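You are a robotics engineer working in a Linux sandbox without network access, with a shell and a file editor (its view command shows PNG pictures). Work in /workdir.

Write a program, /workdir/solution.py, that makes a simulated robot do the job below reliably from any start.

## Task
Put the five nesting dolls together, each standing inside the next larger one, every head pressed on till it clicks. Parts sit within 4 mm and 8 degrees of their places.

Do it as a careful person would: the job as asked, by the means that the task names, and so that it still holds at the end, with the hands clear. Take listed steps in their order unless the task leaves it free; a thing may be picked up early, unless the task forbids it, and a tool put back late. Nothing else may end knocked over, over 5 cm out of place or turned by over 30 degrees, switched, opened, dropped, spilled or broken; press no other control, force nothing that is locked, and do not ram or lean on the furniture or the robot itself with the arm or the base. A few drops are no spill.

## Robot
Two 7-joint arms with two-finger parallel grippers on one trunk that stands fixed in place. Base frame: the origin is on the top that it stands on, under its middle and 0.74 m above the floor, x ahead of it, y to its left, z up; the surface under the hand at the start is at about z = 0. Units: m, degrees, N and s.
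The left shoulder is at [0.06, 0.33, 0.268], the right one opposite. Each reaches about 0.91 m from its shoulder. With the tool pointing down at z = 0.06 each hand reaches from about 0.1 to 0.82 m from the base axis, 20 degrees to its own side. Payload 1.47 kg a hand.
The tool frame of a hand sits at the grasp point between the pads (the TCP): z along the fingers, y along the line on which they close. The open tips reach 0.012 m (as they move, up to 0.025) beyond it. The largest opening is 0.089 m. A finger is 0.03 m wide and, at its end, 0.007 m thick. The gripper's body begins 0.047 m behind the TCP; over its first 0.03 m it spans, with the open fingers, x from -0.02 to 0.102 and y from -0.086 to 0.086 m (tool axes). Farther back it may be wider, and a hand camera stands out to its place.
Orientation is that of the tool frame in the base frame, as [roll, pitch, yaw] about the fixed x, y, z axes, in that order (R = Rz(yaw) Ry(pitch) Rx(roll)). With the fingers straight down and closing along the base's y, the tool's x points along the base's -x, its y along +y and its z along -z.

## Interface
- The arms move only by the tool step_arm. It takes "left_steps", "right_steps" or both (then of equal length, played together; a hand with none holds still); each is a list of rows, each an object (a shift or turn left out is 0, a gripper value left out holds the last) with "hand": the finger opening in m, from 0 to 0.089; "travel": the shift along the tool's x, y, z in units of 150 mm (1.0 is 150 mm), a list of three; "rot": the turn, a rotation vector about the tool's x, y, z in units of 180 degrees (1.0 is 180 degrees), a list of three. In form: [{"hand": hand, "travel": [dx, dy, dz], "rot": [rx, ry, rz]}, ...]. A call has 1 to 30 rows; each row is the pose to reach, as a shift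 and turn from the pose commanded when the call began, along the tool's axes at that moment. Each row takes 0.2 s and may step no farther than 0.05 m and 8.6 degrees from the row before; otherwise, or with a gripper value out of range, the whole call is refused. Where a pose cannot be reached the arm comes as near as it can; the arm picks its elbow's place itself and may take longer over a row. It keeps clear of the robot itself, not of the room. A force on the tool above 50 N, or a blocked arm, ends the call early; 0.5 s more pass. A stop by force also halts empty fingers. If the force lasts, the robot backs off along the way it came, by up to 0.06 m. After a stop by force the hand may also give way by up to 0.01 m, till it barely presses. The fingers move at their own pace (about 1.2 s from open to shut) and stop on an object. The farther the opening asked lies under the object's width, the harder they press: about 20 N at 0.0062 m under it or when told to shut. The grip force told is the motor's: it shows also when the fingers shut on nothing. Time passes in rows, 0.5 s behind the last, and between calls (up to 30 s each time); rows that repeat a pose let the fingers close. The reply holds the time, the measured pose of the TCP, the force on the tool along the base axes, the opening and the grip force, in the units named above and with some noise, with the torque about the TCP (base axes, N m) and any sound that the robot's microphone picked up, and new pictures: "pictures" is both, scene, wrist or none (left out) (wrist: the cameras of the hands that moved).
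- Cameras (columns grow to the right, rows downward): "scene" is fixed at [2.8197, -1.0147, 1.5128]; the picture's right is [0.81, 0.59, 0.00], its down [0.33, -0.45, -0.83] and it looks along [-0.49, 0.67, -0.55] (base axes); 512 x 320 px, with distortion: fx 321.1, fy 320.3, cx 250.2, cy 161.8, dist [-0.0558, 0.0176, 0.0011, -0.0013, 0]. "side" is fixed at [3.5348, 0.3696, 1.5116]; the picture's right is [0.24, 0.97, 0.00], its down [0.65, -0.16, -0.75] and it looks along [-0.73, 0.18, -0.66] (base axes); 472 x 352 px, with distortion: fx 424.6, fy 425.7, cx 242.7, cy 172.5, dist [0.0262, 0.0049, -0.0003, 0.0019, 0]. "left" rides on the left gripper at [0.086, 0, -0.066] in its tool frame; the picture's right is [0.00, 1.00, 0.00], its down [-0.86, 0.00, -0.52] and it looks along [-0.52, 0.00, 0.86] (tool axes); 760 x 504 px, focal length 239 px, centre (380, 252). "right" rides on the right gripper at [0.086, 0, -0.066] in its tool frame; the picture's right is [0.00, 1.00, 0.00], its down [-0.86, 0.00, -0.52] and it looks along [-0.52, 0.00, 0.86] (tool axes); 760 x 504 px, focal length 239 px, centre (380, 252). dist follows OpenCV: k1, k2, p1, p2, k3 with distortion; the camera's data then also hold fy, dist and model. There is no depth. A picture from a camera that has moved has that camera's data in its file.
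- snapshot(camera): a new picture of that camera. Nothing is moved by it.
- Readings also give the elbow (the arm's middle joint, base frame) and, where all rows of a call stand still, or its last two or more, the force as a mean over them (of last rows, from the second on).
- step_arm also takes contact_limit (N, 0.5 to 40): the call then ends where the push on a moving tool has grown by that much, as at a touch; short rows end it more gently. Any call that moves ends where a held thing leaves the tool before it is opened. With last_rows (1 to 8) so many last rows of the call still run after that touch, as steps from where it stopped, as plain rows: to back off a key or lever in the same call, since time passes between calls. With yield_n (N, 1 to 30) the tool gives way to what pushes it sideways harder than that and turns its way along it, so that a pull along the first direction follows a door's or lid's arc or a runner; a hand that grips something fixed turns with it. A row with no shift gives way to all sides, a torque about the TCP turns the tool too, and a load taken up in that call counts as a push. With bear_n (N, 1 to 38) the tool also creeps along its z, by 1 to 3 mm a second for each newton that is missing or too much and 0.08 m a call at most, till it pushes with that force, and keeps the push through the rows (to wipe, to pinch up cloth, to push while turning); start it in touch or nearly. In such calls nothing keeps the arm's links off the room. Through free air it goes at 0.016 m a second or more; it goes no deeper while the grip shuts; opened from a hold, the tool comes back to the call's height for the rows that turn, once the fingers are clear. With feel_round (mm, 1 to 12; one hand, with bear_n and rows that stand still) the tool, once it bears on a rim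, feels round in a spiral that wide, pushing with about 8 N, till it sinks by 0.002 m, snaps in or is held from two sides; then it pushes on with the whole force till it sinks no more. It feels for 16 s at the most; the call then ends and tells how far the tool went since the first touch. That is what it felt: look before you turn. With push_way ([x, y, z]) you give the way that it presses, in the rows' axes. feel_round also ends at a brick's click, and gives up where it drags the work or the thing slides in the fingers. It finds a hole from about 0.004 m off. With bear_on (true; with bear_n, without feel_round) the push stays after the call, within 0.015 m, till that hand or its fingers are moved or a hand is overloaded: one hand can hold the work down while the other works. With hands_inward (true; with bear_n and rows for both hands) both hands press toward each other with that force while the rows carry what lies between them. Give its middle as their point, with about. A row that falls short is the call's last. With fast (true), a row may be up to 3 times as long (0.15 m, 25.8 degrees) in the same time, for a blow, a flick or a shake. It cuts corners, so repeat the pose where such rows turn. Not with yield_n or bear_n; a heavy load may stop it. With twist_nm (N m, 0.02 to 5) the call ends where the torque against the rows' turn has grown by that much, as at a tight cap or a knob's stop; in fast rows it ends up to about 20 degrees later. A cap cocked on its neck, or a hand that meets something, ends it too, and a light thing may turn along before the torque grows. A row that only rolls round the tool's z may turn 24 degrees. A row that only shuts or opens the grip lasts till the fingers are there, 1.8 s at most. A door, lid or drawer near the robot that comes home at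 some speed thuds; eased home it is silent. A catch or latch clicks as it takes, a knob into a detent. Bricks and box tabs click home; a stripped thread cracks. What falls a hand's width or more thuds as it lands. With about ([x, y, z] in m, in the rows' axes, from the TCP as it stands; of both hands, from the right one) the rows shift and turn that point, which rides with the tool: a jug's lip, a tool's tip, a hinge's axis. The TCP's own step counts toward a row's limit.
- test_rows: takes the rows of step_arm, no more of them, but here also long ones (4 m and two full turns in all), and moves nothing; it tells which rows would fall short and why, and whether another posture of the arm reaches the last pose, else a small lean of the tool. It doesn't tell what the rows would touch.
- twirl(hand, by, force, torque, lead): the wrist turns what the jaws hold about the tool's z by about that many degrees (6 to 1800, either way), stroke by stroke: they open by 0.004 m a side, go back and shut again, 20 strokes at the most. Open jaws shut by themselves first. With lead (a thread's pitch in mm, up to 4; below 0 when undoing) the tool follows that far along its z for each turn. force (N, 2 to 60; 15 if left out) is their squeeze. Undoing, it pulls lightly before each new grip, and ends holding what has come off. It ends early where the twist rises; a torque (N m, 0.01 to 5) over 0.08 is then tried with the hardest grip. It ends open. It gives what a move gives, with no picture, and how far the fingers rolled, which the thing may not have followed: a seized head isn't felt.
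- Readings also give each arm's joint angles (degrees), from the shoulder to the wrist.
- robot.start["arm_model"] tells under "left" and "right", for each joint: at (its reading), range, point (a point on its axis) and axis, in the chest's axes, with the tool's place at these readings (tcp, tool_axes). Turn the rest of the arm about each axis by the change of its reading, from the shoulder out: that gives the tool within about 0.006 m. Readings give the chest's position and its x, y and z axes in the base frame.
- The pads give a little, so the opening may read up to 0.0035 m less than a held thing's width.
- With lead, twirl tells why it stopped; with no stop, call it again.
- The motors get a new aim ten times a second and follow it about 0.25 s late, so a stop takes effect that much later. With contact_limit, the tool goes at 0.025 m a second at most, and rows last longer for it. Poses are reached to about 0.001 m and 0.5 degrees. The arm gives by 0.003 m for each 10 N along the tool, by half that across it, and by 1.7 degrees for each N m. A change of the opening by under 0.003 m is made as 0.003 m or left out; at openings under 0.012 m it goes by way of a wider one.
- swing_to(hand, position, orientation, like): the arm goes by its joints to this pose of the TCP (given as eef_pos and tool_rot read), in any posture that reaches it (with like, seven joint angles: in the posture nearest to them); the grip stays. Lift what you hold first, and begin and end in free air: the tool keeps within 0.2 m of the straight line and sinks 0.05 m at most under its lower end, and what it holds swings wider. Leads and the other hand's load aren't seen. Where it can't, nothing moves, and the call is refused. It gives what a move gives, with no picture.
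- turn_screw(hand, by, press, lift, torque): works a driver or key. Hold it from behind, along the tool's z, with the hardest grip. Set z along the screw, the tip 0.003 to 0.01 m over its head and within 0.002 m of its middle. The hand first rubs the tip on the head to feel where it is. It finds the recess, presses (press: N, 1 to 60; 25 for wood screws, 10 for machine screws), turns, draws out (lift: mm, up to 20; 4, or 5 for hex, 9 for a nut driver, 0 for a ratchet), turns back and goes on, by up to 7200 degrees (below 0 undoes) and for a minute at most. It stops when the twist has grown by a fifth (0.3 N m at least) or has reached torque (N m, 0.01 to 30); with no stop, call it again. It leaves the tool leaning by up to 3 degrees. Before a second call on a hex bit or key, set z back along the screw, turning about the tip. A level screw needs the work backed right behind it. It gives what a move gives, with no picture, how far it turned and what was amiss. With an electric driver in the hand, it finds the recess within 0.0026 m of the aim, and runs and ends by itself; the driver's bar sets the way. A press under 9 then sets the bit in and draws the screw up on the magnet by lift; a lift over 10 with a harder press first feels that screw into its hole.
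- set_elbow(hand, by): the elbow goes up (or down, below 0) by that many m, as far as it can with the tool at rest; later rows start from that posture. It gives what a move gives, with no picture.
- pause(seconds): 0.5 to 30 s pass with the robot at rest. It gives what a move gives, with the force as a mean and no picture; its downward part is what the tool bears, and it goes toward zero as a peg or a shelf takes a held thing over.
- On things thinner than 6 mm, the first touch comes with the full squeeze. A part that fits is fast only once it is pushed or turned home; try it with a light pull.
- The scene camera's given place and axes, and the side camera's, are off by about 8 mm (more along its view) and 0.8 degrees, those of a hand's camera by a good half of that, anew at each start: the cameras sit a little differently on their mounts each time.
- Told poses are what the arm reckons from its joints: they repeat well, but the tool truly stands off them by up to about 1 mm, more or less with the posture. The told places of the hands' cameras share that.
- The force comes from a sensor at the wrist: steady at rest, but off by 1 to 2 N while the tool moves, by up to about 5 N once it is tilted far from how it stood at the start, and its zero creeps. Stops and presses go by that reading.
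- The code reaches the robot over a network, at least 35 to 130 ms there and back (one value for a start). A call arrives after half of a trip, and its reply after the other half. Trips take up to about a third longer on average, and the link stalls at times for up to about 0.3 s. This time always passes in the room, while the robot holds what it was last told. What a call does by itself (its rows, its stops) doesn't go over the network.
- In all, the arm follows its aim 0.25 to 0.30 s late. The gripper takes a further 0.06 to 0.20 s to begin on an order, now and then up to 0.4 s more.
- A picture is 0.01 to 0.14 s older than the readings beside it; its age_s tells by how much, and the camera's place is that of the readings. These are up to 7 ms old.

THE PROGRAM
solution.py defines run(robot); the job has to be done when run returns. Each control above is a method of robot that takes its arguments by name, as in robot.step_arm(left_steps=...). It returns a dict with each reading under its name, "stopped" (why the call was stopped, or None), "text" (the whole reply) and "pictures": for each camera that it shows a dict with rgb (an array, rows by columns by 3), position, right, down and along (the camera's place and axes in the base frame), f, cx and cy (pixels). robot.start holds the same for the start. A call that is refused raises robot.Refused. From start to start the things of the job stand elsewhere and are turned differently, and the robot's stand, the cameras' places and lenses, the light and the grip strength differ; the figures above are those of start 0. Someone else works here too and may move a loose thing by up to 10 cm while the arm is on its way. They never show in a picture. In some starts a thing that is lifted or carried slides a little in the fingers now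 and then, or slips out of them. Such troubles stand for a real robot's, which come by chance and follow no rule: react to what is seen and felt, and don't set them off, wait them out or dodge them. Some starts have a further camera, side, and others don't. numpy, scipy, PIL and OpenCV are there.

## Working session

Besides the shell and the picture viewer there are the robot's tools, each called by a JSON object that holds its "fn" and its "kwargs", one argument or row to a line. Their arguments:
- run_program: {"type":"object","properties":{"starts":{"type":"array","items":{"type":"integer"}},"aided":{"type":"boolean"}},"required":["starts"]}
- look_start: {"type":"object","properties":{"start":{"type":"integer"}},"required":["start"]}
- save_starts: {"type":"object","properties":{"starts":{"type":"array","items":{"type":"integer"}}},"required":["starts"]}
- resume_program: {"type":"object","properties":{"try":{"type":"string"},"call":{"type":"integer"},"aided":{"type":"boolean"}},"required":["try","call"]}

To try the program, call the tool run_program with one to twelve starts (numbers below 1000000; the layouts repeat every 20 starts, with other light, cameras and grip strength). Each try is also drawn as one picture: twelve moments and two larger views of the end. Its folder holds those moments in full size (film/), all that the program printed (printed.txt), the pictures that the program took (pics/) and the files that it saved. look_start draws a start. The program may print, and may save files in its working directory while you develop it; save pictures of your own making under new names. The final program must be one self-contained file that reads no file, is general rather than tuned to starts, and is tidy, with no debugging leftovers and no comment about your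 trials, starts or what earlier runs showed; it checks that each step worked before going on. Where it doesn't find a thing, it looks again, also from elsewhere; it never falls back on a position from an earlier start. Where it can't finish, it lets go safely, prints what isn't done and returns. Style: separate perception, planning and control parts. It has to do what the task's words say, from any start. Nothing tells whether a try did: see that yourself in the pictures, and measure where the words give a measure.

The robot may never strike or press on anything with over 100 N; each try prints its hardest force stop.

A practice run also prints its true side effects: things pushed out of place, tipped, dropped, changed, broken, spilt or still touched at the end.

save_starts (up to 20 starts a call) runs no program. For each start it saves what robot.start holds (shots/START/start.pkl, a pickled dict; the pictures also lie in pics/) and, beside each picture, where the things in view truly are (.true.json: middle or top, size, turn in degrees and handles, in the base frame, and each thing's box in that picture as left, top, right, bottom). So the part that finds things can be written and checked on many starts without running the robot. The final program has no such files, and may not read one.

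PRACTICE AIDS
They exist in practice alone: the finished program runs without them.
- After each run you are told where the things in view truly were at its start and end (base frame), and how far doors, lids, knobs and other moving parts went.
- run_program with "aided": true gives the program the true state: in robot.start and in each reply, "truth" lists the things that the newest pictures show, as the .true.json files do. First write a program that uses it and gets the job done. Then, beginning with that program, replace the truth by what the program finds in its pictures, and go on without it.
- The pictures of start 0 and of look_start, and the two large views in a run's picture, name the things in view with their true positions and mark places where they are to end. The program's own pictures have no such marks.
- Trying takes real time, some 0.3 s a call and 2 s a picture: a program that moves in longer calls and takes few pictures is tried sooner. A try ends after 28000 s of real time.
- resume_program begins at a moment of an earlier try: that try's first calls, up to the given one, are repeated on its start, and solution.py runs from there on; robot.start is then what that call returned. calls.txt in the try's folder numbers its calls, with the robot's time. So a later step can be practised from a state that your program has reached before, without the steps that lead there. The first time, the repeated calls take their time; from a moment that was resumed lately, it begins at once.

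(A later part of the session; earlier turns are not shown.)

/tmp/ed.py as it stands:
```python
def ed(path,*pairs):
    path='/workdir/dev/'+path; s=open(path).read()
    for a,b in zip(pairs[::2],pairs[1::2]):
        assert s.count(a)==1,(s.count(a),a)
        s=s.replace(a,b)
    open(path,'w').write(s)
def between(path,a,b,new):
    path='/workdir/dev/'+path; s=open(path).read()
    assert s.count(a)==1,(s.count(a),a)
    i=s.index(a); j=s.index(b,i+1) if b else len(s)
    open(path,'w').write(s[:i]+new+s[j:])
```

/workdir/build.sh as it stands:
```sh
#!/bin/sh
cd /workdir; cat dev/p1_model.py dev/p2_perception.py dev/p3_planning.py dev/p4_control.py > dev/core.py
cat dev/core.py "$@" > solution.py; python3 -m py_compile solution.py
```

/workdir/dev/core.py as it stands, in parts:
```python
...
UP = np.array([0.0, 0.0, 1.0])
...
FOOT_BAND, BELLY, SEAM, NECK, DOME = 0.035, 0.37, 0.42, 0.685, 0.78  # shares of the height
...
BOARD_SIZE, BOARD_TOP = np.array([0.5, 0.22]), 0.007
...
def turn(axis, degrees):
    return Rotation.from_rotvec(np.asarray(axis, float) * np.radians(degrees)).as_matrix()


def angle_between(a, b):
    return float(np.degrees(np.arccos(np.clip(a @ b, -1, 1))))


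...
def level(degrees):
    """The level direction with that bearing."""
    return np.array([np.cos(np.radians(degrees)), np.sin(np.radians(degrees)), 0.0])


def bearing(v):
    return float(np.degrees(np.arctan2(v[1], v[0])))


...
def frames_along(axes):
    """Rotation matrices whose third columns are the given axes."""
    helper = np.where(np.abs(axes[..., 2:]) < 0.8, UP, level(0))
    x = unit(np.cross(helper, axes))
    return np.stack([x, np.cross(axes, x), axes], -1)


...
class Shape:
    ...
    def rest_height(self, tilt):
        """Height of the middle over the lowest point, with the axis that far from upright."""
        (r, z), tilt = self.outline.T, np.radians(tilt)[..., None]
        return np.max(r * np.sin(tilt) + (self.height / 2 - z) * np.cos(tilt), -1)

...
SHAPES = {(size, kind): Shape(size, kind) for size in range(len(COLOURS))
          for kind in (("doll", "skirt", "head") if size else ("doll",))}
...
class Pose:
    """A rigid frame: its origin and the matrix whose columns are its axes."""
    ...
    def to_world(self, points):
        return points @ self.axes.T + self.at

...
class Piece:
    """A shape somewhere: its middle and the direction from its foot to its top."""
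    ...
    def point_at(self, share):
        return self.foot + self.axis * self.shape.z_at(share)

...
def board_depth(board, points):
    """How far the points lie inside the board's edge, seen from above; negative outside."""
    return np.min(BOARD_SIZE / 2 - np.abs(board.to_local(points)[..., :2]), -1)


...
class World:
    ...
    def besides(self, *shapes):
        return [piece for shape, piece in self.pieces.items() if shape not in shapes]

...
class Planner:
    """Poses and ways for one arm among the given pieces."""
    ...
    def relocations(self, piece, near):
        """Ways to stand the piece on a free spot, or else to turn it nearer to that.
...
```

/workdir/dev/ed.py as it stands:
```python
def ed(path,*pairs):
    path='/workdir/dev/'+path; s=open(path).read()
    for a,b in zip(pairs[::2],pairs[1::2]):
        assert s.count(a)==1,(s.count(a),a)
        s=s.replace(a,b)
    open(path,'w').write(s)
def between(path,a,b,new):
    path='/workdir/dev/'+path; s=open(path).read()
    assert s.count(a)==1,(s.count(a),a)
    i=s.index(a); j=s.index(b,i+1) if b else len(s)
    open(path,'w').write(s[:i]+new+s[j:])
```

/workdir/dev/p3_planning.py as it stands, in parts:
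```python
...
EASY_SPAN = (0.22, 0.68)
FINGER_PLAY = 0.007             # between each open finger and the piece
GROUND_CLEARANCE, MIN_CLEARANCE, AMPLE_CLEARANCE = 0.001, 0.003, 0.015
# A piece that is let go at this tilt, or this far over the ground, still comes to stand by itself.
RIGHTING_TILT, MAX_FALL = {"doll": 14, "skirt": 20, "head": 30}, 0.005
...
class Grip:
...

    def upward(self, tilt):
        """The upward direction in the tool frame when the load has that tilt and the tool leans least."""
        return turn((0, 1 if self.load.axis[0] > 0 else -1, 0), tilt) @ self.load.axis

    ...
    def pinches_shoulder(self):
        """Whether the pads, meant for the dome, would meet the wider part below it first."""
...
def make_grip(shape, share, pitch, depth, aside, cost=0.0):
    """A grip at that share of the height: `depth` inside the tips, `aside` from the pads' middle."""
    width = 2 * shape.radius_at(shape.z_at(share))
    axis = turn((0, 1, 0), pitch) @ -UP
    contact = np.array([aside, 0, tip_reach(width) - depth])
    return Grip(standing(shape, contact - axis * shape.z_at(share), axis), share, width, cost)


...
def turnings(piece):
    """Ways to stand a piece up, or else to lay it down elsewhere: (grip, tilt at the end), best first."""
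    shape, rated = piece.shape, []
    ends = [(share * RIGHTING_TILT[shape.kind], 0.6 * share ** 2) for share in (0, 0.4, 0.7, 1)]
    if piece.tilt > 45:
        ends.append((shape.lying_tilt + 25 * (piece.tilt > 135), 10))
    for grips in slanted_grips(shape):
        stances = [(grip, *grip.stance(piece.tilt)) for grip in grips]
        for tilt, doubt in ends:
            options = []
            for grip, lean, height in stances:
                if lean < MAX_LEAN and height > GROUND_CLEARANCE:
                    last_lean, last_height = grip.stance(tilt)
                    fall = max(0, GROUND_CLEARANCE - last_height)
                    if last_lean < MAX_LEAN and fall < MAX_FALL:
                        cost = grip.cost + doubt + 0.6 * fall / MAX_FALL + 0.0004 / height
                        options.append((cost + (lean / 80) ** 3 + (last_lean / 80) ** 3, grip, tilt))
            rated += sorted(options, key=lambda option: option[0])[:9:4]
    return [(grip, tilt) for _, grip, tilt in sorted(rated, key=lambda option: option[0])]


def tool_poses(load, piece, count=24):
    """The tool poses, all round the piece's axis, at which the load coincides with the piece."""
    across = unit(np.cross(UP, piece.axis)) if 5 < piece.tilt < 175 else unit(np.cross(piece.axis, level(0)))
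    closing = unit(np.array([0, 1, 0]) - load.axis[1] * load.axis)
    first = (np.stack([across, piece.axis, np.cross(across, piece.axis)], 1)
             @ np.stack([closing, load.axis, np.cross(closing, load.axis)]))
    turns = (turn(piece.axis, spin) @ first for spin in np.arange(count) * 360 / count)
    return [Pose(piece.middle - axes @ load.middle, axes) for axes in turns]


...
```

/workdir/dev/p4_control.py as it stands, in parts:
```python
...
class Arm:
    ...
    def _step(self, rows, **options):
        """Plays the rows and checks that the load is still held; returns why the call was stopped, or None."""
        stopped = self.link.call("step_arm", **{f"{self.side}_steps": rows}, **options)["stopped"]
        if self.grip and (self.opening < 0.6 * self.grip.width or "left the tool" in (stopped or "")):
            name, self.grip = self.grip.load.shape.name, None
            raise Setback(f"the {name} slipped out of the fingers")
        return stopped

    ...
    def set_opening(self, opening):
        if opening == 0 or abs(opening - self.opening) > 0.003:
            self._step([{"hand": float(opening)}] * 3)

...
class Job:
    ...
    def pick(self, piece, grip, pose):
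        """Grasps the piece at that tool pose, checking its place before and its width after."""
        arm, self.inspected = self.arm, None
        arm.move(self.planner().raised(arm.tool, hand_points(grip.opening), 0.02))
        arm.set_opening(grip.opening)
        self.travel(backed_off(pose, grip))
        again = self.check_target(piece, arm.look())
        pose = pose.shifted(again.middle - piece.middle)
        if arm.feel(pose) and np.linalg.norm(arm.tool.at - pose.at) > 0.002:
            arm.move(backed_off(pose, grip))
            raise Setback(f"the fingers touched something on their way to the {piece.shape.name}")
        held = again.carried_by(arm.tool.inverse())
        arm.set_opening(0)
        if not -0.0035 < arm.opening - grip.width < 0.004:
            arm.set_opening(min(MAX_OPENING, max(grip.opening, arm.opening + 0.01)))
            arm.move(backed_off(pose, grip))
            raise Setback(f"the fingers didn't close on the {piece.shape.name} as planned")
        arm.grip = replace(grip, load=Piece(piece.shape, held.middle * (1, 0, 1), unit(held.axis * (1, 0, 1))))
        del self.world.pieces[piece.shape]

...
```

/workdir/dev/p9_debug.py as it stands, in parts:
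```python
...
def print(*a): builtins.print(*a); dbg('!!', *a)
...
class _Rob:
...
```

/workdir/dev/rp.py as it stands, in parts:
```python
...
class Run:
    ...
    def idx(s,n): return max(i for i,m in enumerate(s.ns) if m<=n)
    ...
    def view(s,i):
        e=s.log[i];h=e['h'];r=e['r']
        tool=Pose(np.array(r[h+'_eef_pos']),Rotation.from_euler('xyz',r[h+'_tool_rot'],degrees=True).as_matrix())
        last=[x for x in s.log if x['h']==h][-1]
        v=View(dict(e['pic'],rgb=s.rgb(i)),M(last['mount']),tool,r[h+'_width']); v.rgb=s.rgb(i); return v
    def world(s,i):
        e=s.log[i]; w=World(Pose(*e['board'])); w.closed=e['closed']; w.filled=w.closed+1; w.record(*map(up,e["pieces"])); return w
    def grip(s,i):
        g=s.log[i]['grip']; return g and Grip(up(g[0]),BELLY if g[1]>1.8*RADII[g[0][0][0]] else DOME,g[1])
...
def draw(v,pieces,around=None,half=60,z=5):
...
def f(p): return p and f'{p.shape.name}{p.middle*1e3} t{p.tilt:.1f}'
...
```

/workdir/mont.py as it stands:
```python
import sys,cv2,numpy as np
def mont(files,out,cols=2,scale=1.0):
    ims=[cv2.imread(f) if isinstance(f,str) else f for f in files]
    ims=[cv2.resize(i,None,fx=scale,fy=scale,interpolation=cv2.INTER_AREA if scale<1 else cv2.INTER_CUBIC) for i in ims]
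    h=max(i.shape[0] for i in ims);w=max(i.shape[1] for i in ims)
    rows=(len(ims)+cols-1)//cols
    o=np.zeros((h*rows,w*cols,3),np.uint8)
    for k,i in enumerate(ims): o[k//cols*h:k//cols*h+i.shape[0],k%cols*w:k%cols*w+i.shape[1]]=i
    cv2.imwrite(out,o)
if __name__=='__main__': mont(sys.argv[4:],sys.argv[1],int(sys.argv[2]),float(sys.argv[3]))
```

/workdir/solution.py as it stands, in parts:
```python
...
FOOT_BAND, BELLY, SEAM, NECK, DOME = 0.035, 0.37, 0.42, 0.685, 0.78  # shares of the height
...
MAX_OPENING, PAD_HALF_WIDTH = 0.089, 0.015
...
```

```bash
cd /workdir && ls runs/029_start80/pics | grep png | sed -n 20,70p | tr '\n' ' '; sed -n 1,340p dev/p1_model.py
```

```text
084_right.png 088_right.png 095_right.png 102_right.png 104_right.png 120_right.png 123_right.png 126_right.png 131_right.png 134_right.png 139_right.png 143_right.png 149_right.png 156_right.png 170_right.png 173_right.png 176_right.png 180_right.png 183_right.png 188_right.png 192_right.png 202_left.png 206_left.png 209_left.png 212_left.png 215_left.png 219_left.png 223_left.png 226_left.png 230_left.png 233_left.png 237_left.png 247_right.png 250_right.png 257_right.png 264_right.png 271_right.png 274_right.png 280_right.png 283_right.png 293_left.png 296_left.png 303_left.png 306_left.png 310_left.png 313_left.png 316_left.png 321_left.png 325_left.png 334_right.png 337_right.png """Puts five nesting dolls together, from the smallest outward.

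Models:      the shapes of the dolls, of the hand and of the arms.
Perception:  finds the pieces in the hand cameras' pictures and calibrates those cameras.
Planning:    chooses grasps, places to set down and low, clear ways.
Control:     moves the arms, checks every step and decides anew from what it sees.
"""
import contextlib
import copy
import functools
import itertools
from dataclasses import dataclass, replace

import cv2
import numpy as np
from scipy import ndimage, optimize
from scipy.spatial.transform import Rotation, Slerp

# ======================================================================================
# Models
# ======================================================================================

UP = np.array([0.0, 0.0, 1.0])

# The dolls, smallest first: colour, largest radius and height when closed.
COLOURS = ("orange", "yellow", "green", "blue", "red")
RADII = (0.0091, 0.0143, 0.0195, 0.02475, 0.030)
HEIGHTS = (0.030, 0.048, 0.069, 0.0935, 0.123)
# Their common outline: (share of the height, share of the largest radius).
OUTLINE = np.array([
    (0.0, 0.76), (0.035, 0.80), (0.1, 0.885), (0.2, 0.96), (0.3, 0.99), (0.38, 1.0), (0.45, 0.993),
    (0.51, 0.968), (0.56, 0.905), (0.62, 0.785), (0.68, 0.712), (0.74, 0.695), (0.81, 0.687),
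    (0.88, 0.606), (0.94, 0.45), (0.98, 0.255), (1.0, 0.0)])
FOOT_BAND, BELLY, SEAM, NECK, DOME = 0.035, 0.37, 0.42, 0.685, 0.78  # shares of the height
STRIPES = ((FOOT_BAND, 0.11), (0.31, 0.38))
LIP_HEIGHT, LEDGE, CHAMFER, WALL, FLOOR = 0.0051, 0.0015, 0.0013, 0.0033, 0.004
BOARD_SIZE, BOARD_TOP = np.array([0.5, 0.22]), 0.007
PAINT, WOOD, HOLE, DARK, STRIPED = range(5)


class Setback(Exception):
    """A step didn't work out; the table has to be looked at anew."""


class Unreachable(Setback):
    """This arm has no way to do it."""


def unit(v):
    return v / np.maximum(np.linalg.norm(v, axis=-1, keepdims=True), 1e-12)


def turn(axis, degrees):
    return Rotation.from_rotvec(np.asarray(axis, float) * np.radians(degrees)).as_matrix()


def angle_between(a, b):
    return float(np.degrees(np.arccos(np.clip(a @ b, -1, 1))))


def turn_onto(a, b):
    """The smallest rotation that takes the direction a to b."""
    return turn(unit(np.cross(a, b)), angle_between(a, b))


def level(degrees):
    """The level direction with that bearing."""
    return np.array([np.cos(np.radians(degrees)), np.sin(np.radians(degrees)), 0.0])


def bearing(v):
    return float(np.degrees(np.arctan2(v[1], v[0])))


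def wrap(degrees):
    return (degrees + 180) % 360 - 180


def frames_along(axes):
    """Rotation matrices whose third columns are the given axes."""
    helper = np.where(np.abs(axes[..., 2:]) < 0.8, UP, level(0))
    x = unit(np.cross(helper, axes))
    return np.stack([x, np.cross(axes, x), axes], -1)


def revolve(rz, count):
    """Turns (radius, height) pairs round the z axis: an array of pairs by count by 3."""
    phi = np.arange(count) * 2 * np.pi / count
    r, z = rz[:, :1], rz[:, 1:]
    return np.stack([r * np.cos(phi), r * np.sin(phi), z + 0 * phi], -1)


class Shape:
    """A skirt, a head or a closed doll: a solid of revolution, with z upward from its foot."""

    def __init__(self, size, kind):
        self.size, self.kind = size, kind
        self.name = f"{COLOURS[size]} {kind}"
        self.radius, self.full_height = RADII[size], HEIGHTS[size]
        self.first_share = SEAM if kind == "head" else 0.0
        self.bands, self.rings = self._make_bands()
        self.outline = np.vstack([points for _, points in self.bands])
        self.height = self.outline[:, 1].max()
        self.bound = np.hypot(self.radius, self.height / 2)
        self.wall = np.vstack([p for _, p in self.bands if p[-1, 1] > p[0, 1]])
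        self.mesh = self._make_mesh()
        self.patches = self._make_patches()
        self.lying_tilt = min(range(70, 121, 2), key=self.rest_height)

    def z_at(self, share):
        return (share - self.first_share) * self.full_height

    def radius_at(self, z):
        return np.interp(z, self.wall[:, 1], self.wall[:, 0])

    def rest_height(self, tilt):
        """Height of the middle over the lowest point, with the axis that far from upright."""
        (r, z), tilt = self.outline.T, np.radians(tilt)[..., None]
        return np.max(r * np.sin(tilt) + (self.height / 2 - z) * np.cos(tilt), -1)

    def _side(self, low, high):
        shares = [low, *(s for s in OUTLINE[:, 0] if low < s < high), high]
        return np.array([(self.radius * np.interp(s, *OUTLINE.T), self.z_at(s)) for s in shares])

    def _make_bands(self):
        """The smooth bands (material, outline) and the sharp rings (material, rz, normal, outward)."""
        seam = self._side(SEAM, 1.0)[0]
        r, z = seam
        foot = self._side(0.0, FOOT_BAND)
        base = [(DARK, [(0, 0), foot[0]]), (DARK, foot)]
        if self.kind == "head":
            mouth = (r - LEDGE, 0)
            bands = [(HOLE, [(0, 0), mouth]), (WOOD, [mouth, seam]), (PAINT, self._side(SEAM, 1.0))]
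            rings = [(HOLE, mouth, [(0, -1)], (1, 0)), (PAINT, seam, [(0, -1), (1, 0)], (0, -1))]
        elif self.kind == "skirt":
            top = z + LIP_HEIGHT
            lip = [seam, (r - LEDGE, z), (r - LEDGE, top - 1.5 * CHAMFER), (r - LEDGE - CHAMFER, top),
                   (r - WALL, top)]
            bands = [*base, (PAINT, self._side(FOOT_BAND, SEAM)),
                     *((WOOD, pair) for pair in zip(lip, lip[1:])), (HOLE, [lip[-1], (0, top)])]
            rings = [(HOLE, lip[-1], [(0, 1)], (1, 0)), (PAINT, seam, [(0, 1), (1, 0)], (0, 1))]
        else:
            bands, rings = [*base, (PAINT, self._side(FOOT_BAND, 1.0))], []
        if self.kind != "head":
            hem = self._side(STRIPES[0][1] if self.size > 1 else FOOT_BAND, 1.0)[0]  # where the paint begins
            rings.append((PAINT, hem, [(0.95, -0.3)], (0, -1)))
        return [(material, np.array(points, float)) for material, points in bands], rings

    def _sample_bands(self, spacing):
        """For each band: its material, evenly spaced outline points and their normals."""
        for material, points in self.bands:
            run = np.r_[0, np.cumsum(np.linalg.norm(np.diff(points, axis=0), axis=1))]
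            at = np.linspace(0, run[-1], int(np.ceil(run[-1] / spacing)) + 1)
            rz = np.stack([np.interp(at, run, column) for column in points.T], 1)
            yield material, rz, unit(np.gradient(rz, axis=0))[:, ::-1] * (1, -1)

    def _make_mesh(self):
        """A grid of surface points with normals and materials, to find the contour on."""
        bands = list(self._sample_bands(self.radius / 8))
        return (revolve(np.vstack([rz for _, rz, _ in bands]), 48),
                revolve(np.vstack([normals for _, _, normals in bands]), 48),
                np.concatenate([np.full(len(rz), material) for material, rz, _ in bands]))

    def _make_patches(self):
        """Small surface patches (place from the middle, normal times area, material)."""
        places, areas, materials = [], [], []
        spacing = self.radius / 4
        for material, rz, _ in self._sample_bands(spacing):
            for a, b in zip(rz, rz[1:]):
                middle = (a + b) / 2 - (0, self.height / 2)
                girth = 2 * np.pi * middle[0]
                count = int(np.ceil(girth / spacing))
                places.append(revolve(middle[None], count)[0])
                areas.append(revolve((b - a)[None, ::-1] * (1, -1) * girth / count, count)[0])
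                striped = any(self.z_at(low) < (a + b)[1] / 2 < self.z_at(high) for low, high in STRIPES)
                materials += [STRIPED if striped else material] * count
        return np.vstack(places), np.vstack(areas), np.array(materials)


SHAPES = {(size, kind): Shape(size, kind) for size in range(len(COLOURS))
          for kind in (("doll", "skirt", "head") if size else ("doll",))}


@dataclass(frozen=True, eq=False)
class Pose:
    """A rigid frame: its origin and the matrix whose columns are its axes."""
    at: np.ndarray
    axes: np.ndarray

    def to_world(self, points):
        return points @ self.axes.T + self.at

    def to_local(self, points):
        return (points - self.at) @ self.axes

    def then(self, local):
        return Pose(self.to_world(local.at), self.axes @ local.axes)

    def inverse(self):
        return Pose(-self.at @ self.axes, self.axes.T)

    def shifted(self, by):
        return Pose(self.at + by, self.axes)


@dataclass(frozen=True, eq=False)
class Piece:
    """A shape somewhere: its middle and the direction from its foot to its top."""
    shape: Shape
    middle: np.ndarray
    axis: np.ndarray

    @property
    def foot(self):
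        return self.middle - self.axis * self.shape.height / 2

    @property
    def tilt(self):
        return angle_between(self.axis, UP)

    @property
    def lowest(self):
        return self.middle[2] - self.shape.rest_height(self.tilt)

    @property
    def highest(self):
        return self.middle[2] + self.shape.rest_height(180 - self.tilt)

    def point_at(self, share):
        return self.foot + self.axis * self.shape.z_at(share)

    def carried_by(self, pose):
        return Piece(self.shape, pose.to_world(self.middle), pose.axes @ self.axis)

    def gap_to(self, points):
        """About how far the points are outside the piece, taken as solid."""
        offsets = points - self.foot
        z = offsets @ self.axis
        r = np.sqrt(np.maximum(np.sum(offsets ** 2, -1) - z ** 2, 0))
        aside, beyond = r - self.shape.radius_at(z), np.maximum(-z, z - self.shape.height)
        return np.where((aside > 0) & (beyond > 0), np.hypot(aside, beyond), np.maximum(aside, beyond))

    def surface(self):
        return Pose(self.middle, frames_along(self.axis)).to_world(self.shape.patches[0])


def standing(shape, foot, axis=UP):
    return Piece(shape, foot + axis * shape.height / 2, axis)


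def seated(shape, skirt):
    """Where a head, or the next smaller doll, belongs on or in the skirt."""
    height = skirt.shape.z_at(SEAM) if shape.kind == "head" else FLOOR
    return standing(shape, skirt.foot + skirt.axis * height, skirt.axis)


def board_depth(board, points):
    """How far the points lie inside the board's edge, seen from above; negative outside."""
    return np.min(BOARD_SIZE / 2 - np.abs(board.to_local(points)[..., :2]), -1)


def unrest(board, shape, middles, axes):
    """From 0 for poses in which a piece rests on the board or the table, to 1 for others."""
    tilts = np.degrees(np.arccos(np.clip(axes[:, 2], -1, 1)))
    depths, lowest = board_depth(board, middles), middles[:, 2] - shape.rest_height(tilts)
    at_edge = (depths > -shape.bound - 0.003) & (depths < 0.005)
    floating = np.where(at_edge, np.abs(lowest - BOARD_TOP / 2) - BOARD_TOP / 2,
                        np.abs(lowest - BOARD_TOP * (depths > 0)))
    leaning = np.minimum(90 - np.abs(tilts - 90), np.abs(tilts - 95) - 18) - 30 * at_edge
    return np.minimum(1, np.maximum(floating - 0.0015, 0) / 0.008 + np.maximum(leaning, 0) / 30)


MAX_OPENING, PAD_HALF_WIDTH = 0.089, 0.015
MAX_SLIDE = 0.15  # the share of a doll's height by which its dome can slide down between the pads


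def tip_reach(opening):
    """How far the fingertips stand beyond the TCP: they swing on links 55 mm long."""
    return np.sqrt(0.055 ** 2 - (opening / 2 - 0.009) ** 2) - 0.030


def finger_boxes(opening):
    """The fingers and their links as boxes (x, y and z ranges) in the tool frame."""
    tip, inner = tip_reach(opening), opening / 2
    steps = ((0.0, 0.014, 0.007), (0.014, 0.042, 0.014), (0.042, 0.052, 0.022), (0.052, 0.062, 0.033),
             (0.062, 0.088, 0.046))
    return [((-PAD_HALF_WIDTH, PAD_HALF_WIDTH), sorted((side * inner, side * (inner + thickness))),
             (tip - far, tip - near)) for near, far, thickness in steps for side in (-1, 1)]


PALM_BOX = ((-0.028, 0.028), (-0.052, 0.052), (-0.075, -0.047))
REAR_BOXES = [((-0.039, 0.039), (-0.050, 0.050), (-0.170, -0.075)),   # housing
              ((-0.062, -0.039), (-0.018, 0.018), (-0.125, -0.083)),  # plug
              ((0.039, 0.072), (-0.015, 0.015), (-0.130, -0.092)),    # camera bracket
              ((0.072, 0.108), (-0.022, 0.022), (-0.104, -0.066))]    # camera


def box_points(box, spacing):
    """Points over the faces of a box, at most that far apart."""
    ticks = [np.linspace(low, high, int(np.ceil((high - low) / spacing)) + 1) for low, high in box]
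    grid = np.stack(np.meshgrid(*ticks, indexing="ij"), -1)
    outer = np.ones(grid.shape[:3], bool)
    outer[1:-1, 1:-1, 1:-1] = False
    return grid[outer]


@functools.lru_cache(maxsize=None)
def _hand_points(millimetres):
    return np.vstack([box_points(box, 0.008) for box in finger_boxes(millimetres / 1000)]
                     + [box_points(box, 0.015) for box in [PALM_BOX, *REAR_BOXES]])


def hand_points(opening):
    """Points over the whole hand, in the tool frame."""
    return _hand_points(round(opening * 1000))


WRIST_BACK = 0.247  # from the TCP back to the wrist's middle
WRIST_POINTS = revolve(np.array([(0.045, -0.19), (0.085, -0.205), (0.12, -0.22), (0.12, -0.25), (0.12, -0.28)]),
                       36).reshape(-1, 3)


def tool_down(heading):
    """Tool axes with the fingers straight down and the camera toward that bearing."""
    return turn(UP, heading) @ np.diag([1.0, -1.0, -1.0])


def lean_of(pose):
    """The rotation vector (degrees) that leans a tool from straight down to this pose."""
    return unit(np.cross(-UP, pose.axes[:, 2])) * angle_between(-UP, pose.axes[:, 2])


def heading_of(pose):
    return bearing(turn(lean_of(pose), -1) @ pose.axes[:, 0])


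def wrist_of(pose):
    return pose.at - WRIST_BACK * pose.axes[:, 2]
```

```bash
cd /workdir && cat > /tmp/e1.py <<'EOF'
from rp import *
r=Run('029_start80')
ims=[]
for n in (159,161,199,201):
    i=r.idx(n); v=r.view(i); w=r.world(r.idx(213))
    p=w.pieces[SHAPES[1,'head']]
    ims.append(draw(v,[p],p.middle,half=50,z=3))
print(f(p),p.axis,board_depth(w.board,p.middle),board_depth(w.board,p.point_at(DOME)),p.point_at(DOME))
mont(ims,'/workdir/v/a.png',4)
EOF
cat py; cp /tmp/e1.py dev/e1.py; ./py dev/e1.py
```

```text
#!/bin/sh
PYTHONPATH=/workdir/dev:$PYTHONPATH exec python3 "$@"
yellow head[438.7   8.6  11. ] t108.0 [ 0.1 -0.9 -0.3] -0.012128378866590184 -0.010088515681118057 [0.4 0.  0. ]
```

View /workdir/v/a.png

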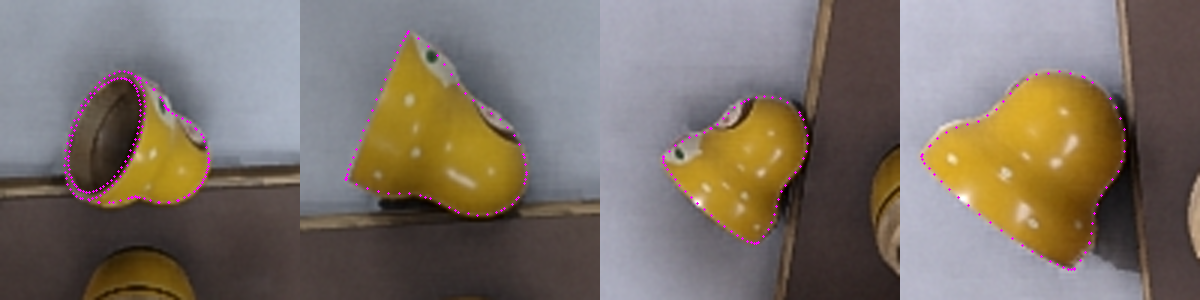

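```bash
cd /workdir && cat > dev/e2.py <<'EOF'
from rp import *
import time
from multiprocessing import Pool
r=Run('029_start80'); w=r.world(r.idx(260)); board=w.board
sh=[np.array([0.06,0.33,0.268]),np.array([0.06,-0.33,0.268])]
def feasible(p,pieces=()):
    for s in sh[::-1]:
        pl=Planner(s,sh,board,list(pieces))
        for g,poses,pls in pl.relocations(p,p.middle):
            if poses and pls: return f'{angle_between(pls[0][2].axis,UP):3.0f}/{abs(poses[0][1].axes[2,1]):.1f}'
    return '  -    '
def lying(shape,yaw,gap):
    t=shape.lying_tilt; out=board.axes[:,1]*np.sign(board.axes[0,1])
    ax=level(bearing(out)+yaw)*np.sin(np.radians(t))+UP*np.cos(np.radians(t))
    p=Piece(shape,board.at*(1,1,0)+out*0.2+UP*shape.rest_height(t),ax)
    pts=Pose(p.foot,frames_along(p.axis)).to_world(shape.mesh[0].reshape(-1,3)); pts=pts[pts[:,2]<BOARD_TOP]
    return Piece(shape,p.middle+out*(board_depth(board,pts).max()+gap),ax)
def row(k):
    key,gap=k
    return f'{SHAPES[key].name:13s} {gap} '+' '.join(feasible(lying(SHAPES[key],y,gap)) for y in range(0,181,20))
if __name__=='__main__':
    p=w.pieces[SHAPES[1,'head']]; t=time.time(); print(feasible(p,w.besides(p.shape)),time.time()-t)
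    with Pool(os.cpu_count()) as P:
        for l in P.imap(row,[(k,g) for k in SHAPES for g in (0,0.005)]): print(l)
EOF
nproc; time ./py dev/e2.py
```

```text
2
  -     0.7160334587097168
orange doll   0 106/0.0 106/0.0 106/0.2  14/0.2  14/0.2 106/0.2 106/0.2 106/0.2  14/0.0  14/0.0
orange doll   0.005 106/0.0 106/0.0 106/0.0   -       -       -       -     106/0.0  14/0.0  14/0.0
yellow doll   0   6/0.0   6/0.0  10/0.0   6/0.0   6/0.2   6/0.2   6/0.0   6/0.0   6/0.0   6/0.0
yellow doll   0.005   6/0.0   6/0.0   6/0.0  14/0.0   6/0.2   6/0.2   6/0.0   6/0.0   6/0.0   6/0.0
yellow skirt  0   8/0.0   8/0.0   8/0.0   8/0.3   8/0.3   8/0.3   8/0.3   8/0.0   8/0.0   8/0.0
yellow skirt  0.005   8/0.0   8/0.0   8/0.0   8/0.0   0/0.3   0/0.3   0/0.3   8/0.0   8/0.0   8/0.0
yellow head   0  30/0.0  30/0.0  30/0.0   -       -       -       -       -       -     106/0.0
yellow head   0.005  30/0.0  30/0.0  30/0.0  12/0.0   -       -       -       -       -     106/0.0
green doll    0   6/0.0   6/0.0   6/0.0   6/0.0   0/0.3   0/0.3   0/0.0   0/0.0   0/0.0   0/0.0
green doll    0.005   6/0.0   6/0.0   6/0.0   6/0.0   6/0.0   6/0.0   0/0.0   0/0.0   0/0.0   0/0.0
green skirt   0   0/0.0   0/0.0   0/0.0   0/0.3   0/0.3   0/0.3   0/0.3   0/0.0   0/0.0   0/0.0
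green skirt   0.005   0/0.0   0/0.0   0/0.0   0/0.0   0/0.0   0/0.0   0/0.0   0/0.0   0/0.0   0/0.0
green head    0  21/0.0  21/0.0  21/0.0  21/0.0 106/0.2 106/0.2 106/0.2 106/0.2 106/0.0  12/0.0
green head    0.005  21/0.0  21/0.0  21/0.0   0/0.0 106/0.2 106/0.2 106/0.2 106/0.2  12/0.0  12/0.0
blue doll     0   6/0.0   6/0.3   0/0.0   0/0.0   0/0.3   0/0.0   0/0.0   0/0.0   0/0.0   0/0.0
blue doll     0.005   6/0.0   6/0.0   6/0.0   6/0.0   6/0.0   6/0.0   0/0.0   0/0.0   0/0.0   0/0.0
blue skirt    0   8/0.0   0/0.0   0/0.0   8/0.0   0/0.0   0/0.0   0/0.0   0/0.0   0/0.0   0/0.0
blue skirt    0.005   8/0.0   0/0.0   0/0.0   0/0.0   0/0.3   0/0.3   0/0.3   0/0.0   0/0.0   0/0.0
blue head     0  21/0.0  21/0.0  21/0.0   0/0.0  12/0.3  12/0.0  12/0.3  12/0.3   0/0.0   0/0.0
blue head     0.005  21/0.0  21/0.0  21/0.0   0/0.0  12/0.3  12/0.3  12/0.0  12/0.3   0/0.0   0/0.0
red doll      0   6/0.3   6/0.3   0/0.0   0/0.0   0/0.3   0/0.3   0/0.0   0/0.0   0/0.0   0/0.0
red doll      0.005   6/0.0   6/0.3   0/0.0   0/0.0   0/0.3   0/0.3   0/0.0   0/0.0   0/0.0   0/0.0
red skirt     0   0/0.0   0/0.3   0/0.3   0/0.3   0/0.0   0/0.0   0/0.0   0/0.0   0/0.0   0/0.0
red skirt     0.005   0/0.0   0/0.3   0/0.3   0/0.3   0/0.0   0/0.0   0/0.0   0/0.0   0/0.0   0/0.0
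red head      0  12/0.0  12/0.0  12/0.0  12/0.0   0/0.3   0/0.0   0/0.0   0/0.0  12/0.0  12/0.0
red head      0.005  12/0.0  12/0.0  12/0.0  12/0.0   0/0.3   0/0.3   0/0.3  12/0.0  12/0.0  12/0.0
real	1m5.316s
user	2m6.947s
sys	0m0.127s
```

```bash
cd /workdir && cat > /tmp/x.py <<'EOF'
from ed import ed
ed('p3_planning.py', '''            rated += sorted(options, key=lambda option: option[0])[:9:4]
''', '''            rated += sorted(options, key=lambda option: option[0])[:9:4]
        if piece.tilt > 45:  # last of all, shallow grips from above: they reach what lies against the board's edge
            rated += [(20 + grip.cost, grip, shape.lying_tilt) for grip, lean, height in stances
                      if lean < 4 and height > GROUND_CLEARANCE]
''', 'def tool_poses(load, piece, count=24):', 'def tool_poses(load, piece):',
'''    turns = (turn(piece.axis, spin) @ first for spin in np.arange(count) * 360 / count)
''','''    turns = (turn(piece.axis, spin) @ first for spin in range(0, 360, 15 if piece.tilt < 45 else 12))
''')
EOF
./py /tmp/x.py; grep -n "tool_poses" dev/p[1-4]_*.py; ./build.sh; time ./py dev/e2.py
```

```text
dev/p3_planning.py:97:def tool_poses(load, piece):
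dev/p3_planning.py:175:                 for pose in tool_poses(grip.load, piece) if piece.tilt < 45 or abs(pose.axes[2, 1]) < 0.3]
106/0.0 0.48510289192199707
orange doll   0 106/0.0 106/0.0 106/0.2  14/0.2  14/0.2 106/0.2 106/0.2 106/0.2  14/0.0  14/0.0
orange doll   0.005 106/0.0 106/0.0 106/0.0 106/0.2 106/0.2 106/0.2 106/0.2 106/0.0  14/0.0  14/0.0
yellow doll   0   6/0.0   6/0.0  10/0.2  10/0.2  10/0.2  10/0.2  10/0.2   6/0.0   6/0.0   6/0.0
yellow doll   0.005   6/0.0   6/0.0   6/0.0   6/0.2   6/0.2   6/0.2  10/0.2   6/0.0   6/0.0   6/0.0
yellow skirt  0   8/0.0   8/0.0   8/0.2   8/0.2   8/0.2   8/0.2   8/0.2   8/0.2   8/0.2   8/0.0
yellow skirt  0.005   8/0.0   8/0.0   8/0.0   8/0.2   8/0.2   8/0.2   8/0.2   8/0.2   8/0.0   8/0.0
yellow head   0  30/0.0  30/0.0  30/0.0 106/0.2 106/0.2 106/0.2 106/0.2 106/0.2 106/0.0 106/0.0
yellow head   0.005  30/0.0  30/0.0  30/0.0  12/0.0 106/0.2 106/0.2 106/0.2   -       -     106/0.0
green doll    0   6/0.2   6/0.0   6/0.2   0/0.2   0/0.2   0/0.2   0/0.0   0/0.0   0/0.0   0/0.0
green doll    0.005   6/0.0   6/0.0   6/0.0   6/0.2   6/0.2   6/0.2   0/0.0   0/0.0   0/0.0   0/0.0
green skirt   0   0/0.0   0/0.0   0/0.0   0/0.2   0/0.2   8/0.2   8/0.2   0/0.2   0/0.2   0/0.0
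green skirt   0.005   0/0.0   0/0.0   0/0.0   0/0.2   0/0.2   0/0.2   0/0.2   0/0.0   0/0.0   0/0.0
green head    0  21/0.0  21/0.0  21/0.0  12/0.2   0/0.2  12/0.2  12/0.2  12/0.2  12/0.2  12/0.0
green head    0.005  21/0.0  21/0.0  21/0.0   0/0.0 106/0.2 106/0.2 106/0.2 106/0.2  12/0.0  12/0.0
blue doll     0   6/0.2   6/0.2   0/0.0   0/0.0   0/0.2   0/0.2   0/0.0   0/0.0   0/0.0   0/0.0
blue doll     0.005   6/0.2   6/0.2   6/0.0   0/0.2   0/0.2   0/0.2   0/0.0   0/0.0   0/0.0   0/0.0
blue skirt    0   8/0.0   0/0.2   0/0.0   0/0.2   0/0.0   0/0.0   0/0.0   0/0.0   0/0.0   0/0.0
blue skirt    0.005   8/0.0   0/0.0   0/0.0   0/0.0   8/0.2   8/0.2   8/0.2   8/0.2   0/0.0   0/0.0
blue head     0  21/0.0  21/0.0  21/0.0   0/0.0   0/0.2   0/0.2  12/0.0   0/0.2   0/0.0   0/0.0
blue head     0.005  21/0.0  21/0.0  21/0.0   0/0.0  12/0.2  12/0.2  12/0.2  12/0.0   0/0.0   0/0.0
red doll      0   6/0.2   6/0.2   0/0.0   0/0.2   0/0.2   0/0.2   0/0.0   0/0.0   0/0.0   0/0.0
red doll      0.005   6/0.2   6/0.2   0/0.0   0/0.0   0/0.2   0/0.2   0/0.0   0/0.0   0/0.0   0/0.0
red skirt     0   0/0.0   0/0.2   0/0.2   0/0.0   0/0.2   0/0.2   0/0.2   0/0.2   0/0.0   0/0.0
red skirt     0.005   0/0.0   0/0.2   0/0.2   0/0.2   0/0.0   0/0.0   0/0.0   0/0.0   0/0.0   0/0.0
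red head      0  12/0.2  12/0.0  12/0.0  12/0.0  12/0.2  12/0.2  12/0.2   0/0.0  12/0.0  12/0.0
red head      0.005  12/0.0  12/0.0  12/0.0  12/0.0  12/0.2  12/0.2  12/0.2  12/0.2  12/0.0  12/0.0
real	0m52.790s
user	1m42.738s
sys	0m0.083s
```

```bash
cd /workdir && cat > /tmp/x.py <<'EOF'
from ed import ed
ed('p3_planning.py', '''        if piece.tilt > 45:  # last of all, shallow grips from above: they reach what lies against the board's edge
            rated += [(20 + grip.cost, grip, shape.lying_tilt) for grip, lean, height in stances
                      if lean < 4 and height > GROUND_CLEARANCE]
''', '''    if 45 < piece.tilt < 135:  # last come shallow grips from above, which reach what lies against the board's edge
        rated += [(20 + grip.cost, grip, shape.lying_tilt) for pitch in (piece.tilt, -piece.tilt)
                  for grip in grips_across(shape, pitch, (0.006, 0.0045, 0.0035, 0.002))]
''', '''@functools.lru_cache(maxsize=None)
def slanted_grips(shape):
    """Grips across a piece's axis, for turning it over; one list for each pitch."""
    share, lists = DOME if shape.kind == "head" else BELLY, []
    for pitch in (*range(-160, -10, 5), *range(15, 165, 5)):
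        grips = []
        for depth, aside in itertools.product((0.012, 0.008, 0.006, 0.0045, 0.0035), np.linspace(-0.0105, 0.0105, 11)):
            cost = 0.003 / depth + 0.002 / (PAD_HALF_WIDTH - abs(aside))
            grips.append(make_grip(shape, share, pitch, depth, aside, cost))
        lists.append([grip for grip in grips if share == BELLY or not grip.pinches_shoulder()])
    return lists
''', '''def grips_across(shape, pitch, depths):
    """Grips across a piece's axis at that pitch, with those depths and all along the pads."""
    share = DOME if shape.kind == "head" else BELLY
    grips = [make_grip(shape, share, pitch, depth, aside, 0.003 / depth + 0.002 / (PAD_HALF_WIDTH - abs(aside)))
             for depth, aside in itertools.product(depths, np.linspace(-0.0105, 0.0105, 11))]
    return [grip for grip in grips if share == BELLY or not grip.pinches_shoulder()]


@functools.lru_cache(maxsize=None)
def slanted_grips(shape):
    """Grips for turning a piece over; one list for each pitch."""
    return [grips_across(shape, pitch, (0.012, 0.008, 0.006, 0.0045, 0.0035))
            for pitch in (*range(-160, -10, 5), *range(15, 165, 5))]
''', '''FINGER_PLAY = 0.007             # between each open finger and the piece
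''', '''FINGER_PLAY = 0.007             # between each open finger and the piece
SQUEEZE = 0.010                 # the opening asked lies this far under a piece's width
''', '''    def upward(self, tilt):
''', '''    @property
    def closing(self):
        """The opening that holds with full force, yet doesn't wedge the fingers onto a piece that slips out."""
        return max(self.width - SQUEEZE, 0)

    def upward(self, tilt):
''')
ed('p4_control.py', 'self.opening < 0.6 * self.grip.width or', 'self.opening < self.grip.closing + 0.002 or',
 'if opening == 0 or abs(opening - self.opening) > 0.003:', 'if abs(opening - self.opening) > 0.003:',
 'arm.set_opening(0)\n', 'arm.set_opening(grip.closing)\n')
EOF
./py /tmp/x.py; grep -n "set_opening" dev/p4_control.py; ./build.sh; awk 'length>120' solution.py; time ./py dev/e2.py | grep "yellow head\|orange\| - "; grep -l "slipped" runs/*/printed.txt | tr '\n' ' '
```

```text
123:    def set_opening(self, opening):
252:        self.arm.set_opening(MAX_OPENING)
464:        arm.set_opening(grip.opening)
472:        arm.set_opening(grip.closing)
474:            arm.set_opening(min(MAX_OPENING, max(grip.opening, arm.opening + 0.01)))
485:        arm.set_opening(grip.opening)
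orange doll   0 106/0.0 106/0.0 106/0.2  14/0.2  14/0.2 106/0.2 106/0.2 106/0.2  14/0.0  14/0.0
orange doll   0.005 106/0.0 106/0.0 106/0.0 106/0.2 106/0.2 106/0.2 106/0.2 106/0.0  14/0.0  14/0.0
yellow head   0  30/0.0  30/0.0  30/0.0 106/0.2 106/0.2 106/0.2 106/0.2 106/0.2 106/0.0 106/0.0
yellow head   0.005  30/0.0  30/0.0  30/0.0  12/0.0 106/0.2 106/0.2 106/0.2 106/0.0 106/0.0 106/0.0
runs/009_start13/printed.txt runs/011_start3/printed.txt runs/011_start7/printed.txt runs/012_start42/printed.txt runs/012_start45/printed.txt runs/012_start50/printed.txt runs/013_start57/printed.txt runs/013_start58/printed.txt runs/013_start60/printed.txt runs/013_start61/printed.txt runs/013_start63/printed.txt runs/013_start64/printed.txt runs/013_start65/printed.txt runs/015_start57/printed.txt runs/015_start61/printed.txt runs/015_start63/printed.txt runs/015_start66/printed.txt runs/015_start67/printed.txt runs/015_start69/printed.txt runs/016_start61/printed.txt runs/016_start63/printed.txt runs/016_start69/printed.txt runs/016_start70/printed.txt runs/016_start71/printed.txt runs/016_start72/printed.txt runs/016_start75/printed.txt runs/016_start76/printed.txt runs/016_start78/printed.txt runs/017_start73/printed.txt runs/017_start77/printed.txt runs/017_start79/printed.txt runs/017_start80/printed.txt runs/017_start84/printed.txt runs/017_start85/printed.txt runs/018_start3303/printed.txt runs/018_start4404/printed.txt runs/018_start6606/printed.txt runs/019_start98818/printed.txt runs/020_start6606/printed.txt runs/020_start87717/printed.txt runs/021_start575625/printed.txt runs/021_start808288/printed.txt runs/023_start7/printed.txt runs/025_start807277/printed.txt runs/026_start331681/printed.txt runs/026_start442802/printed.txt runs/026_start553023/printed.txt runs/026_start886686/printed.txt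 runs/026_start997807/printed.txt runs/028_start219249/printed.txt runs/028_start70/printed.txt runs/028_start73/printed.txt runs/028_start80/printed.txt runs/028_start84/printed.txt runs/028_start919509/printed.txt runs/029_start219249/printed.txt runs/029_start7/printed.txt runs/029_start70/printed.txt runs/029_start73/printed.txt runs/029_start80/printed.txt runs/029_start84/printed.txt 
real	0m55.735s
user	1m47.998s
sys	0m0.096s
```

```bash
cd /workdir && ./build.sh dev/p9_debug.py && grep -c slipped runs/01[5-9]*/printed.txt runs/02[0-6]*/printed.txt | grep -v ":0" | tr '\n' ' '; sed -n 136,150p runs/029_start80/calls.txt
```

```text
runs/015_start57/printed.txt:4 runs/015_start61/printed.txt:4 runs/015_start63/printed.txt:3 runs/015_start66/printed.txt:5 runs/015_start67/printed.txt:4 runs/015_start69/printed.txt:2 runs/016_start61/printed.txt:4 runs/016_start63/printed.txt:3 runs/016_start69/printed.txt:4 runs/016_start70/printed.txt:3 runs/016_start71/printed.txt:4 runs/016_start72/printed.txt:4 runs/016_start75/printed.txt:4 runs/016_start76/printed.txt:3 runs/016_start78/printed.txt:4 runs/017_start73/printed.txt:5 runs/017_start77/printed.txt:4 runs/017_start79/printed.txt:5 runs/017_start80/printed.txt:7 runs/017_start84/printed.txt:4 runs/017_start85/printed.txt:6 runs/018_start3303/printed.txt:1 runs/018_start4404/printed.txt:2 runs/018_start6606/printed.txt:1 runs/019_start98818/printed.txt:1 runs/020_start6606/printed.txt:2 runs/020_start87717/printed.txt:1 runs/021_start575625/printed.txt:1 runs/021_start808288/printed.txt:1 runs/023_start7/printed.txt:2 runs/025_start807277/printed.txt:2 runs/026_start331681/printed.txt:1 runs/026_start442802/printed.txt:1 runs/026_start553023/printed.txt:2 runs/026_start886686/printed.txt:2 runs/026_start997807/printed.txt:1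 136 211.9 s test_rows
137 214.3 s step_arm
138 215.2 s swing_to
139 215.3 s test_rows
140 217.6 s step_arm
141 218.4 s step_arm
142 218.6 s test_rows
143 221.0 s step_arm
144 221.8 s step_arm
145 222.0 s test_rows
146 225.3 s step_arm
147 226.1 s step_arm
148 233.1 s test_rows
149 235.9 s step_arm
150 236.7 s step_arm
```

{"fn": "resume_program", "kwargs": {
  "try": "029_start80",
  "call": 138,
  "aided": true
}}

```text
start 80: the program crashed; ended at 215 s after 0 calls; force stops 0; side effects: none; picture: runs/030_start80/film.png
truly, at the start (base frame, m): red doll skirt middle [0.424, -0.115, 0.036], turned -128.0 degrees; blue doll skirt middle [0.515, -0.23, 0.029], turned 115.0 degrees; green doll skirt middle [0.17, 0.17, 0.017], turned -95.0 degrees; yellow doll skirt middle [0.466, 0.003, 0.014], turned 140.0 degrees; orange baby doll middle [0.323, 0.084, 0.022], turned 115.0 degrees; yellow doll head middle [0.363, -0.079, 0.021], turned 29.0 degrees; green doll head middle [0.55, -0.129, 0.027], turned 40.0 degrees; blue doll head middle [0.27, -0.007, 0.034], turned -84.0 degrees; red doll head middle [0.109, 0.052, 0.04], turned -61.0 degrees; brown work board middle [0.357, -0.081, 0.004], turned 135.0 degrees
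truly, at the end (base frame, m): red doll skirt middle [0.424, -0.115, 0.036], turned -128.0 degrees; blue doll skirt middle [0.515, -0.23, 0.029], turned 115.0 degrees; green doll skirt middle [0.17, 0.17, 0.017], turned -95.0 degrees; yellow doll skirt middle [0.406, -0.017, 0.02], turned 150.0 degrees; orange baby doll middle [0.405, -0.018, 0.026], turned 89.0 degrees; yellow doll head middle [0.439, 0.008, 0.011], turned -40.0 degrees; green doll head middle [0.55, -0.129, 0.027], turned 40.0 degrees; blue doll head middle [0.27, -0.007, 0.034], turned -84.0 degrees; red doll head middle [0.109, 0.052, 0.04], turned -61.0 degrees; brown work board middle [0.357, -0.081, 0.004], turned 135.0 degrees
Traceback (most recent call last):
  File "solution.py", line 2109, in run
    try: _run(_Rob(robot))
         ~~~~^^^^^^^^^^^^^
  File "solution.py", line 2033, in run
    job, done = Job(robot), False
                ~~~^^^^^^^
  File "solution.py", line 2105, in _init
    def _init(s, robot): _J.append(s); _i(s, robot)
                                       ~~^^^^^^^^^^
  File "solution.py", line 1560, in __init__
    self.arms = [Arm(self.link, side) for side in ("left", "right")]
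                 ~~~^^^^^^^^^^^^^^^^^
  File "solution.py", line 1462, in __init__
    self.mount = Mount(link.readings["pictures"][side], self.tool)
                       ~~~~~~~~~~~~~~~~~~~~~~~~~^^^^^^
KeyError: 'left'
```

```bash
cd /workdir && cat > dev/p13_resume.py <<'EOF'
# ---- development only: start pictures for a resumed try
_ri = _Rob.__init__
def _resume(s, robot):
    _ri(s, robot)
    pics = {c: robot.snapshot(camera=c)['pictures'][c] for c in ('left', 'right')}
    s.start = dict(robot.start, pictures=pics)
_Rob.__init__ = _resume
EOF
./build.sh dev/p9_debug.py dev/p13_resume.py
```

```text
(no output)
```

{"fn": "resume_program", "kwargs": {
  "try": "029_start80",
  "call": 138,
  "aided": true
}}

```text
start 80: the program ran to its end; ended at 734 s after 369 calls; force stops 0; side effects: none; picture: runs/031_start80/film.png
truly, at the start (base frame, m): red doll skirt middle [0.424, -0.115, 0.036], turned -128.0 degrees; blue doll skirt middle [0.515, -0.23, 0.029], turned 115.0 degrees; green doll skirt middle [0.17, 0.17, 0.017], turned -95.0 degrees; yellow doll skirt middle [0.466, 0.003, 0.014], turned 140.0 degrees; orange baby doll middle [0.323, 0.084, 0.022], turned 115.0 degrees; yellow doll head middle [0.363, -0.079, 0.021], turned 29.0 degrees; green doll head middle [0.55, -0.129, 0.027], turned 40.0 degrees; blue doll head middle [0.27, -0.007, 0.034], turned -84.0 degrees; red doll head middle [0.109, 0.052, 0.04], turned -61.0 degrees; brown work board middle [0.357, -0.081, 0.004], turned 135.0 degrees
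truly, at the end (base frame, m): red doll skirt middle [0.425, -0.114, 0.036], turned -128.0 degrees; blue doll skirt middle [0.425, -0.114, 0.033], turned 131.0 degrees; green doll skirt middle [0.426, -0.115, 0.032], turned -140.0 degrees; yellow doll skirt middle [0.426, -0.115, 0.032], turned 121.0 degrees; orange baby doll middle [0.426, -0.117, 0.038], turned 60.0 degrees; yellow doll head middle [0.426, -0.115, 0.053], turned 134.0 degrees; green doll head middle [0.426, -0.115, 0.064], turned 55.0 degrees; blue doll head middle [0.425, -0.114, 0.078], turned -113.0 degrees; red doll head middle [0.425, -0.114, 0.095], turned -65.0 degrees; brown work board middle [0.357, -0.081, 0.004], turned 135.0 degrees
All five dolls are nested and every head has clicked on.
```

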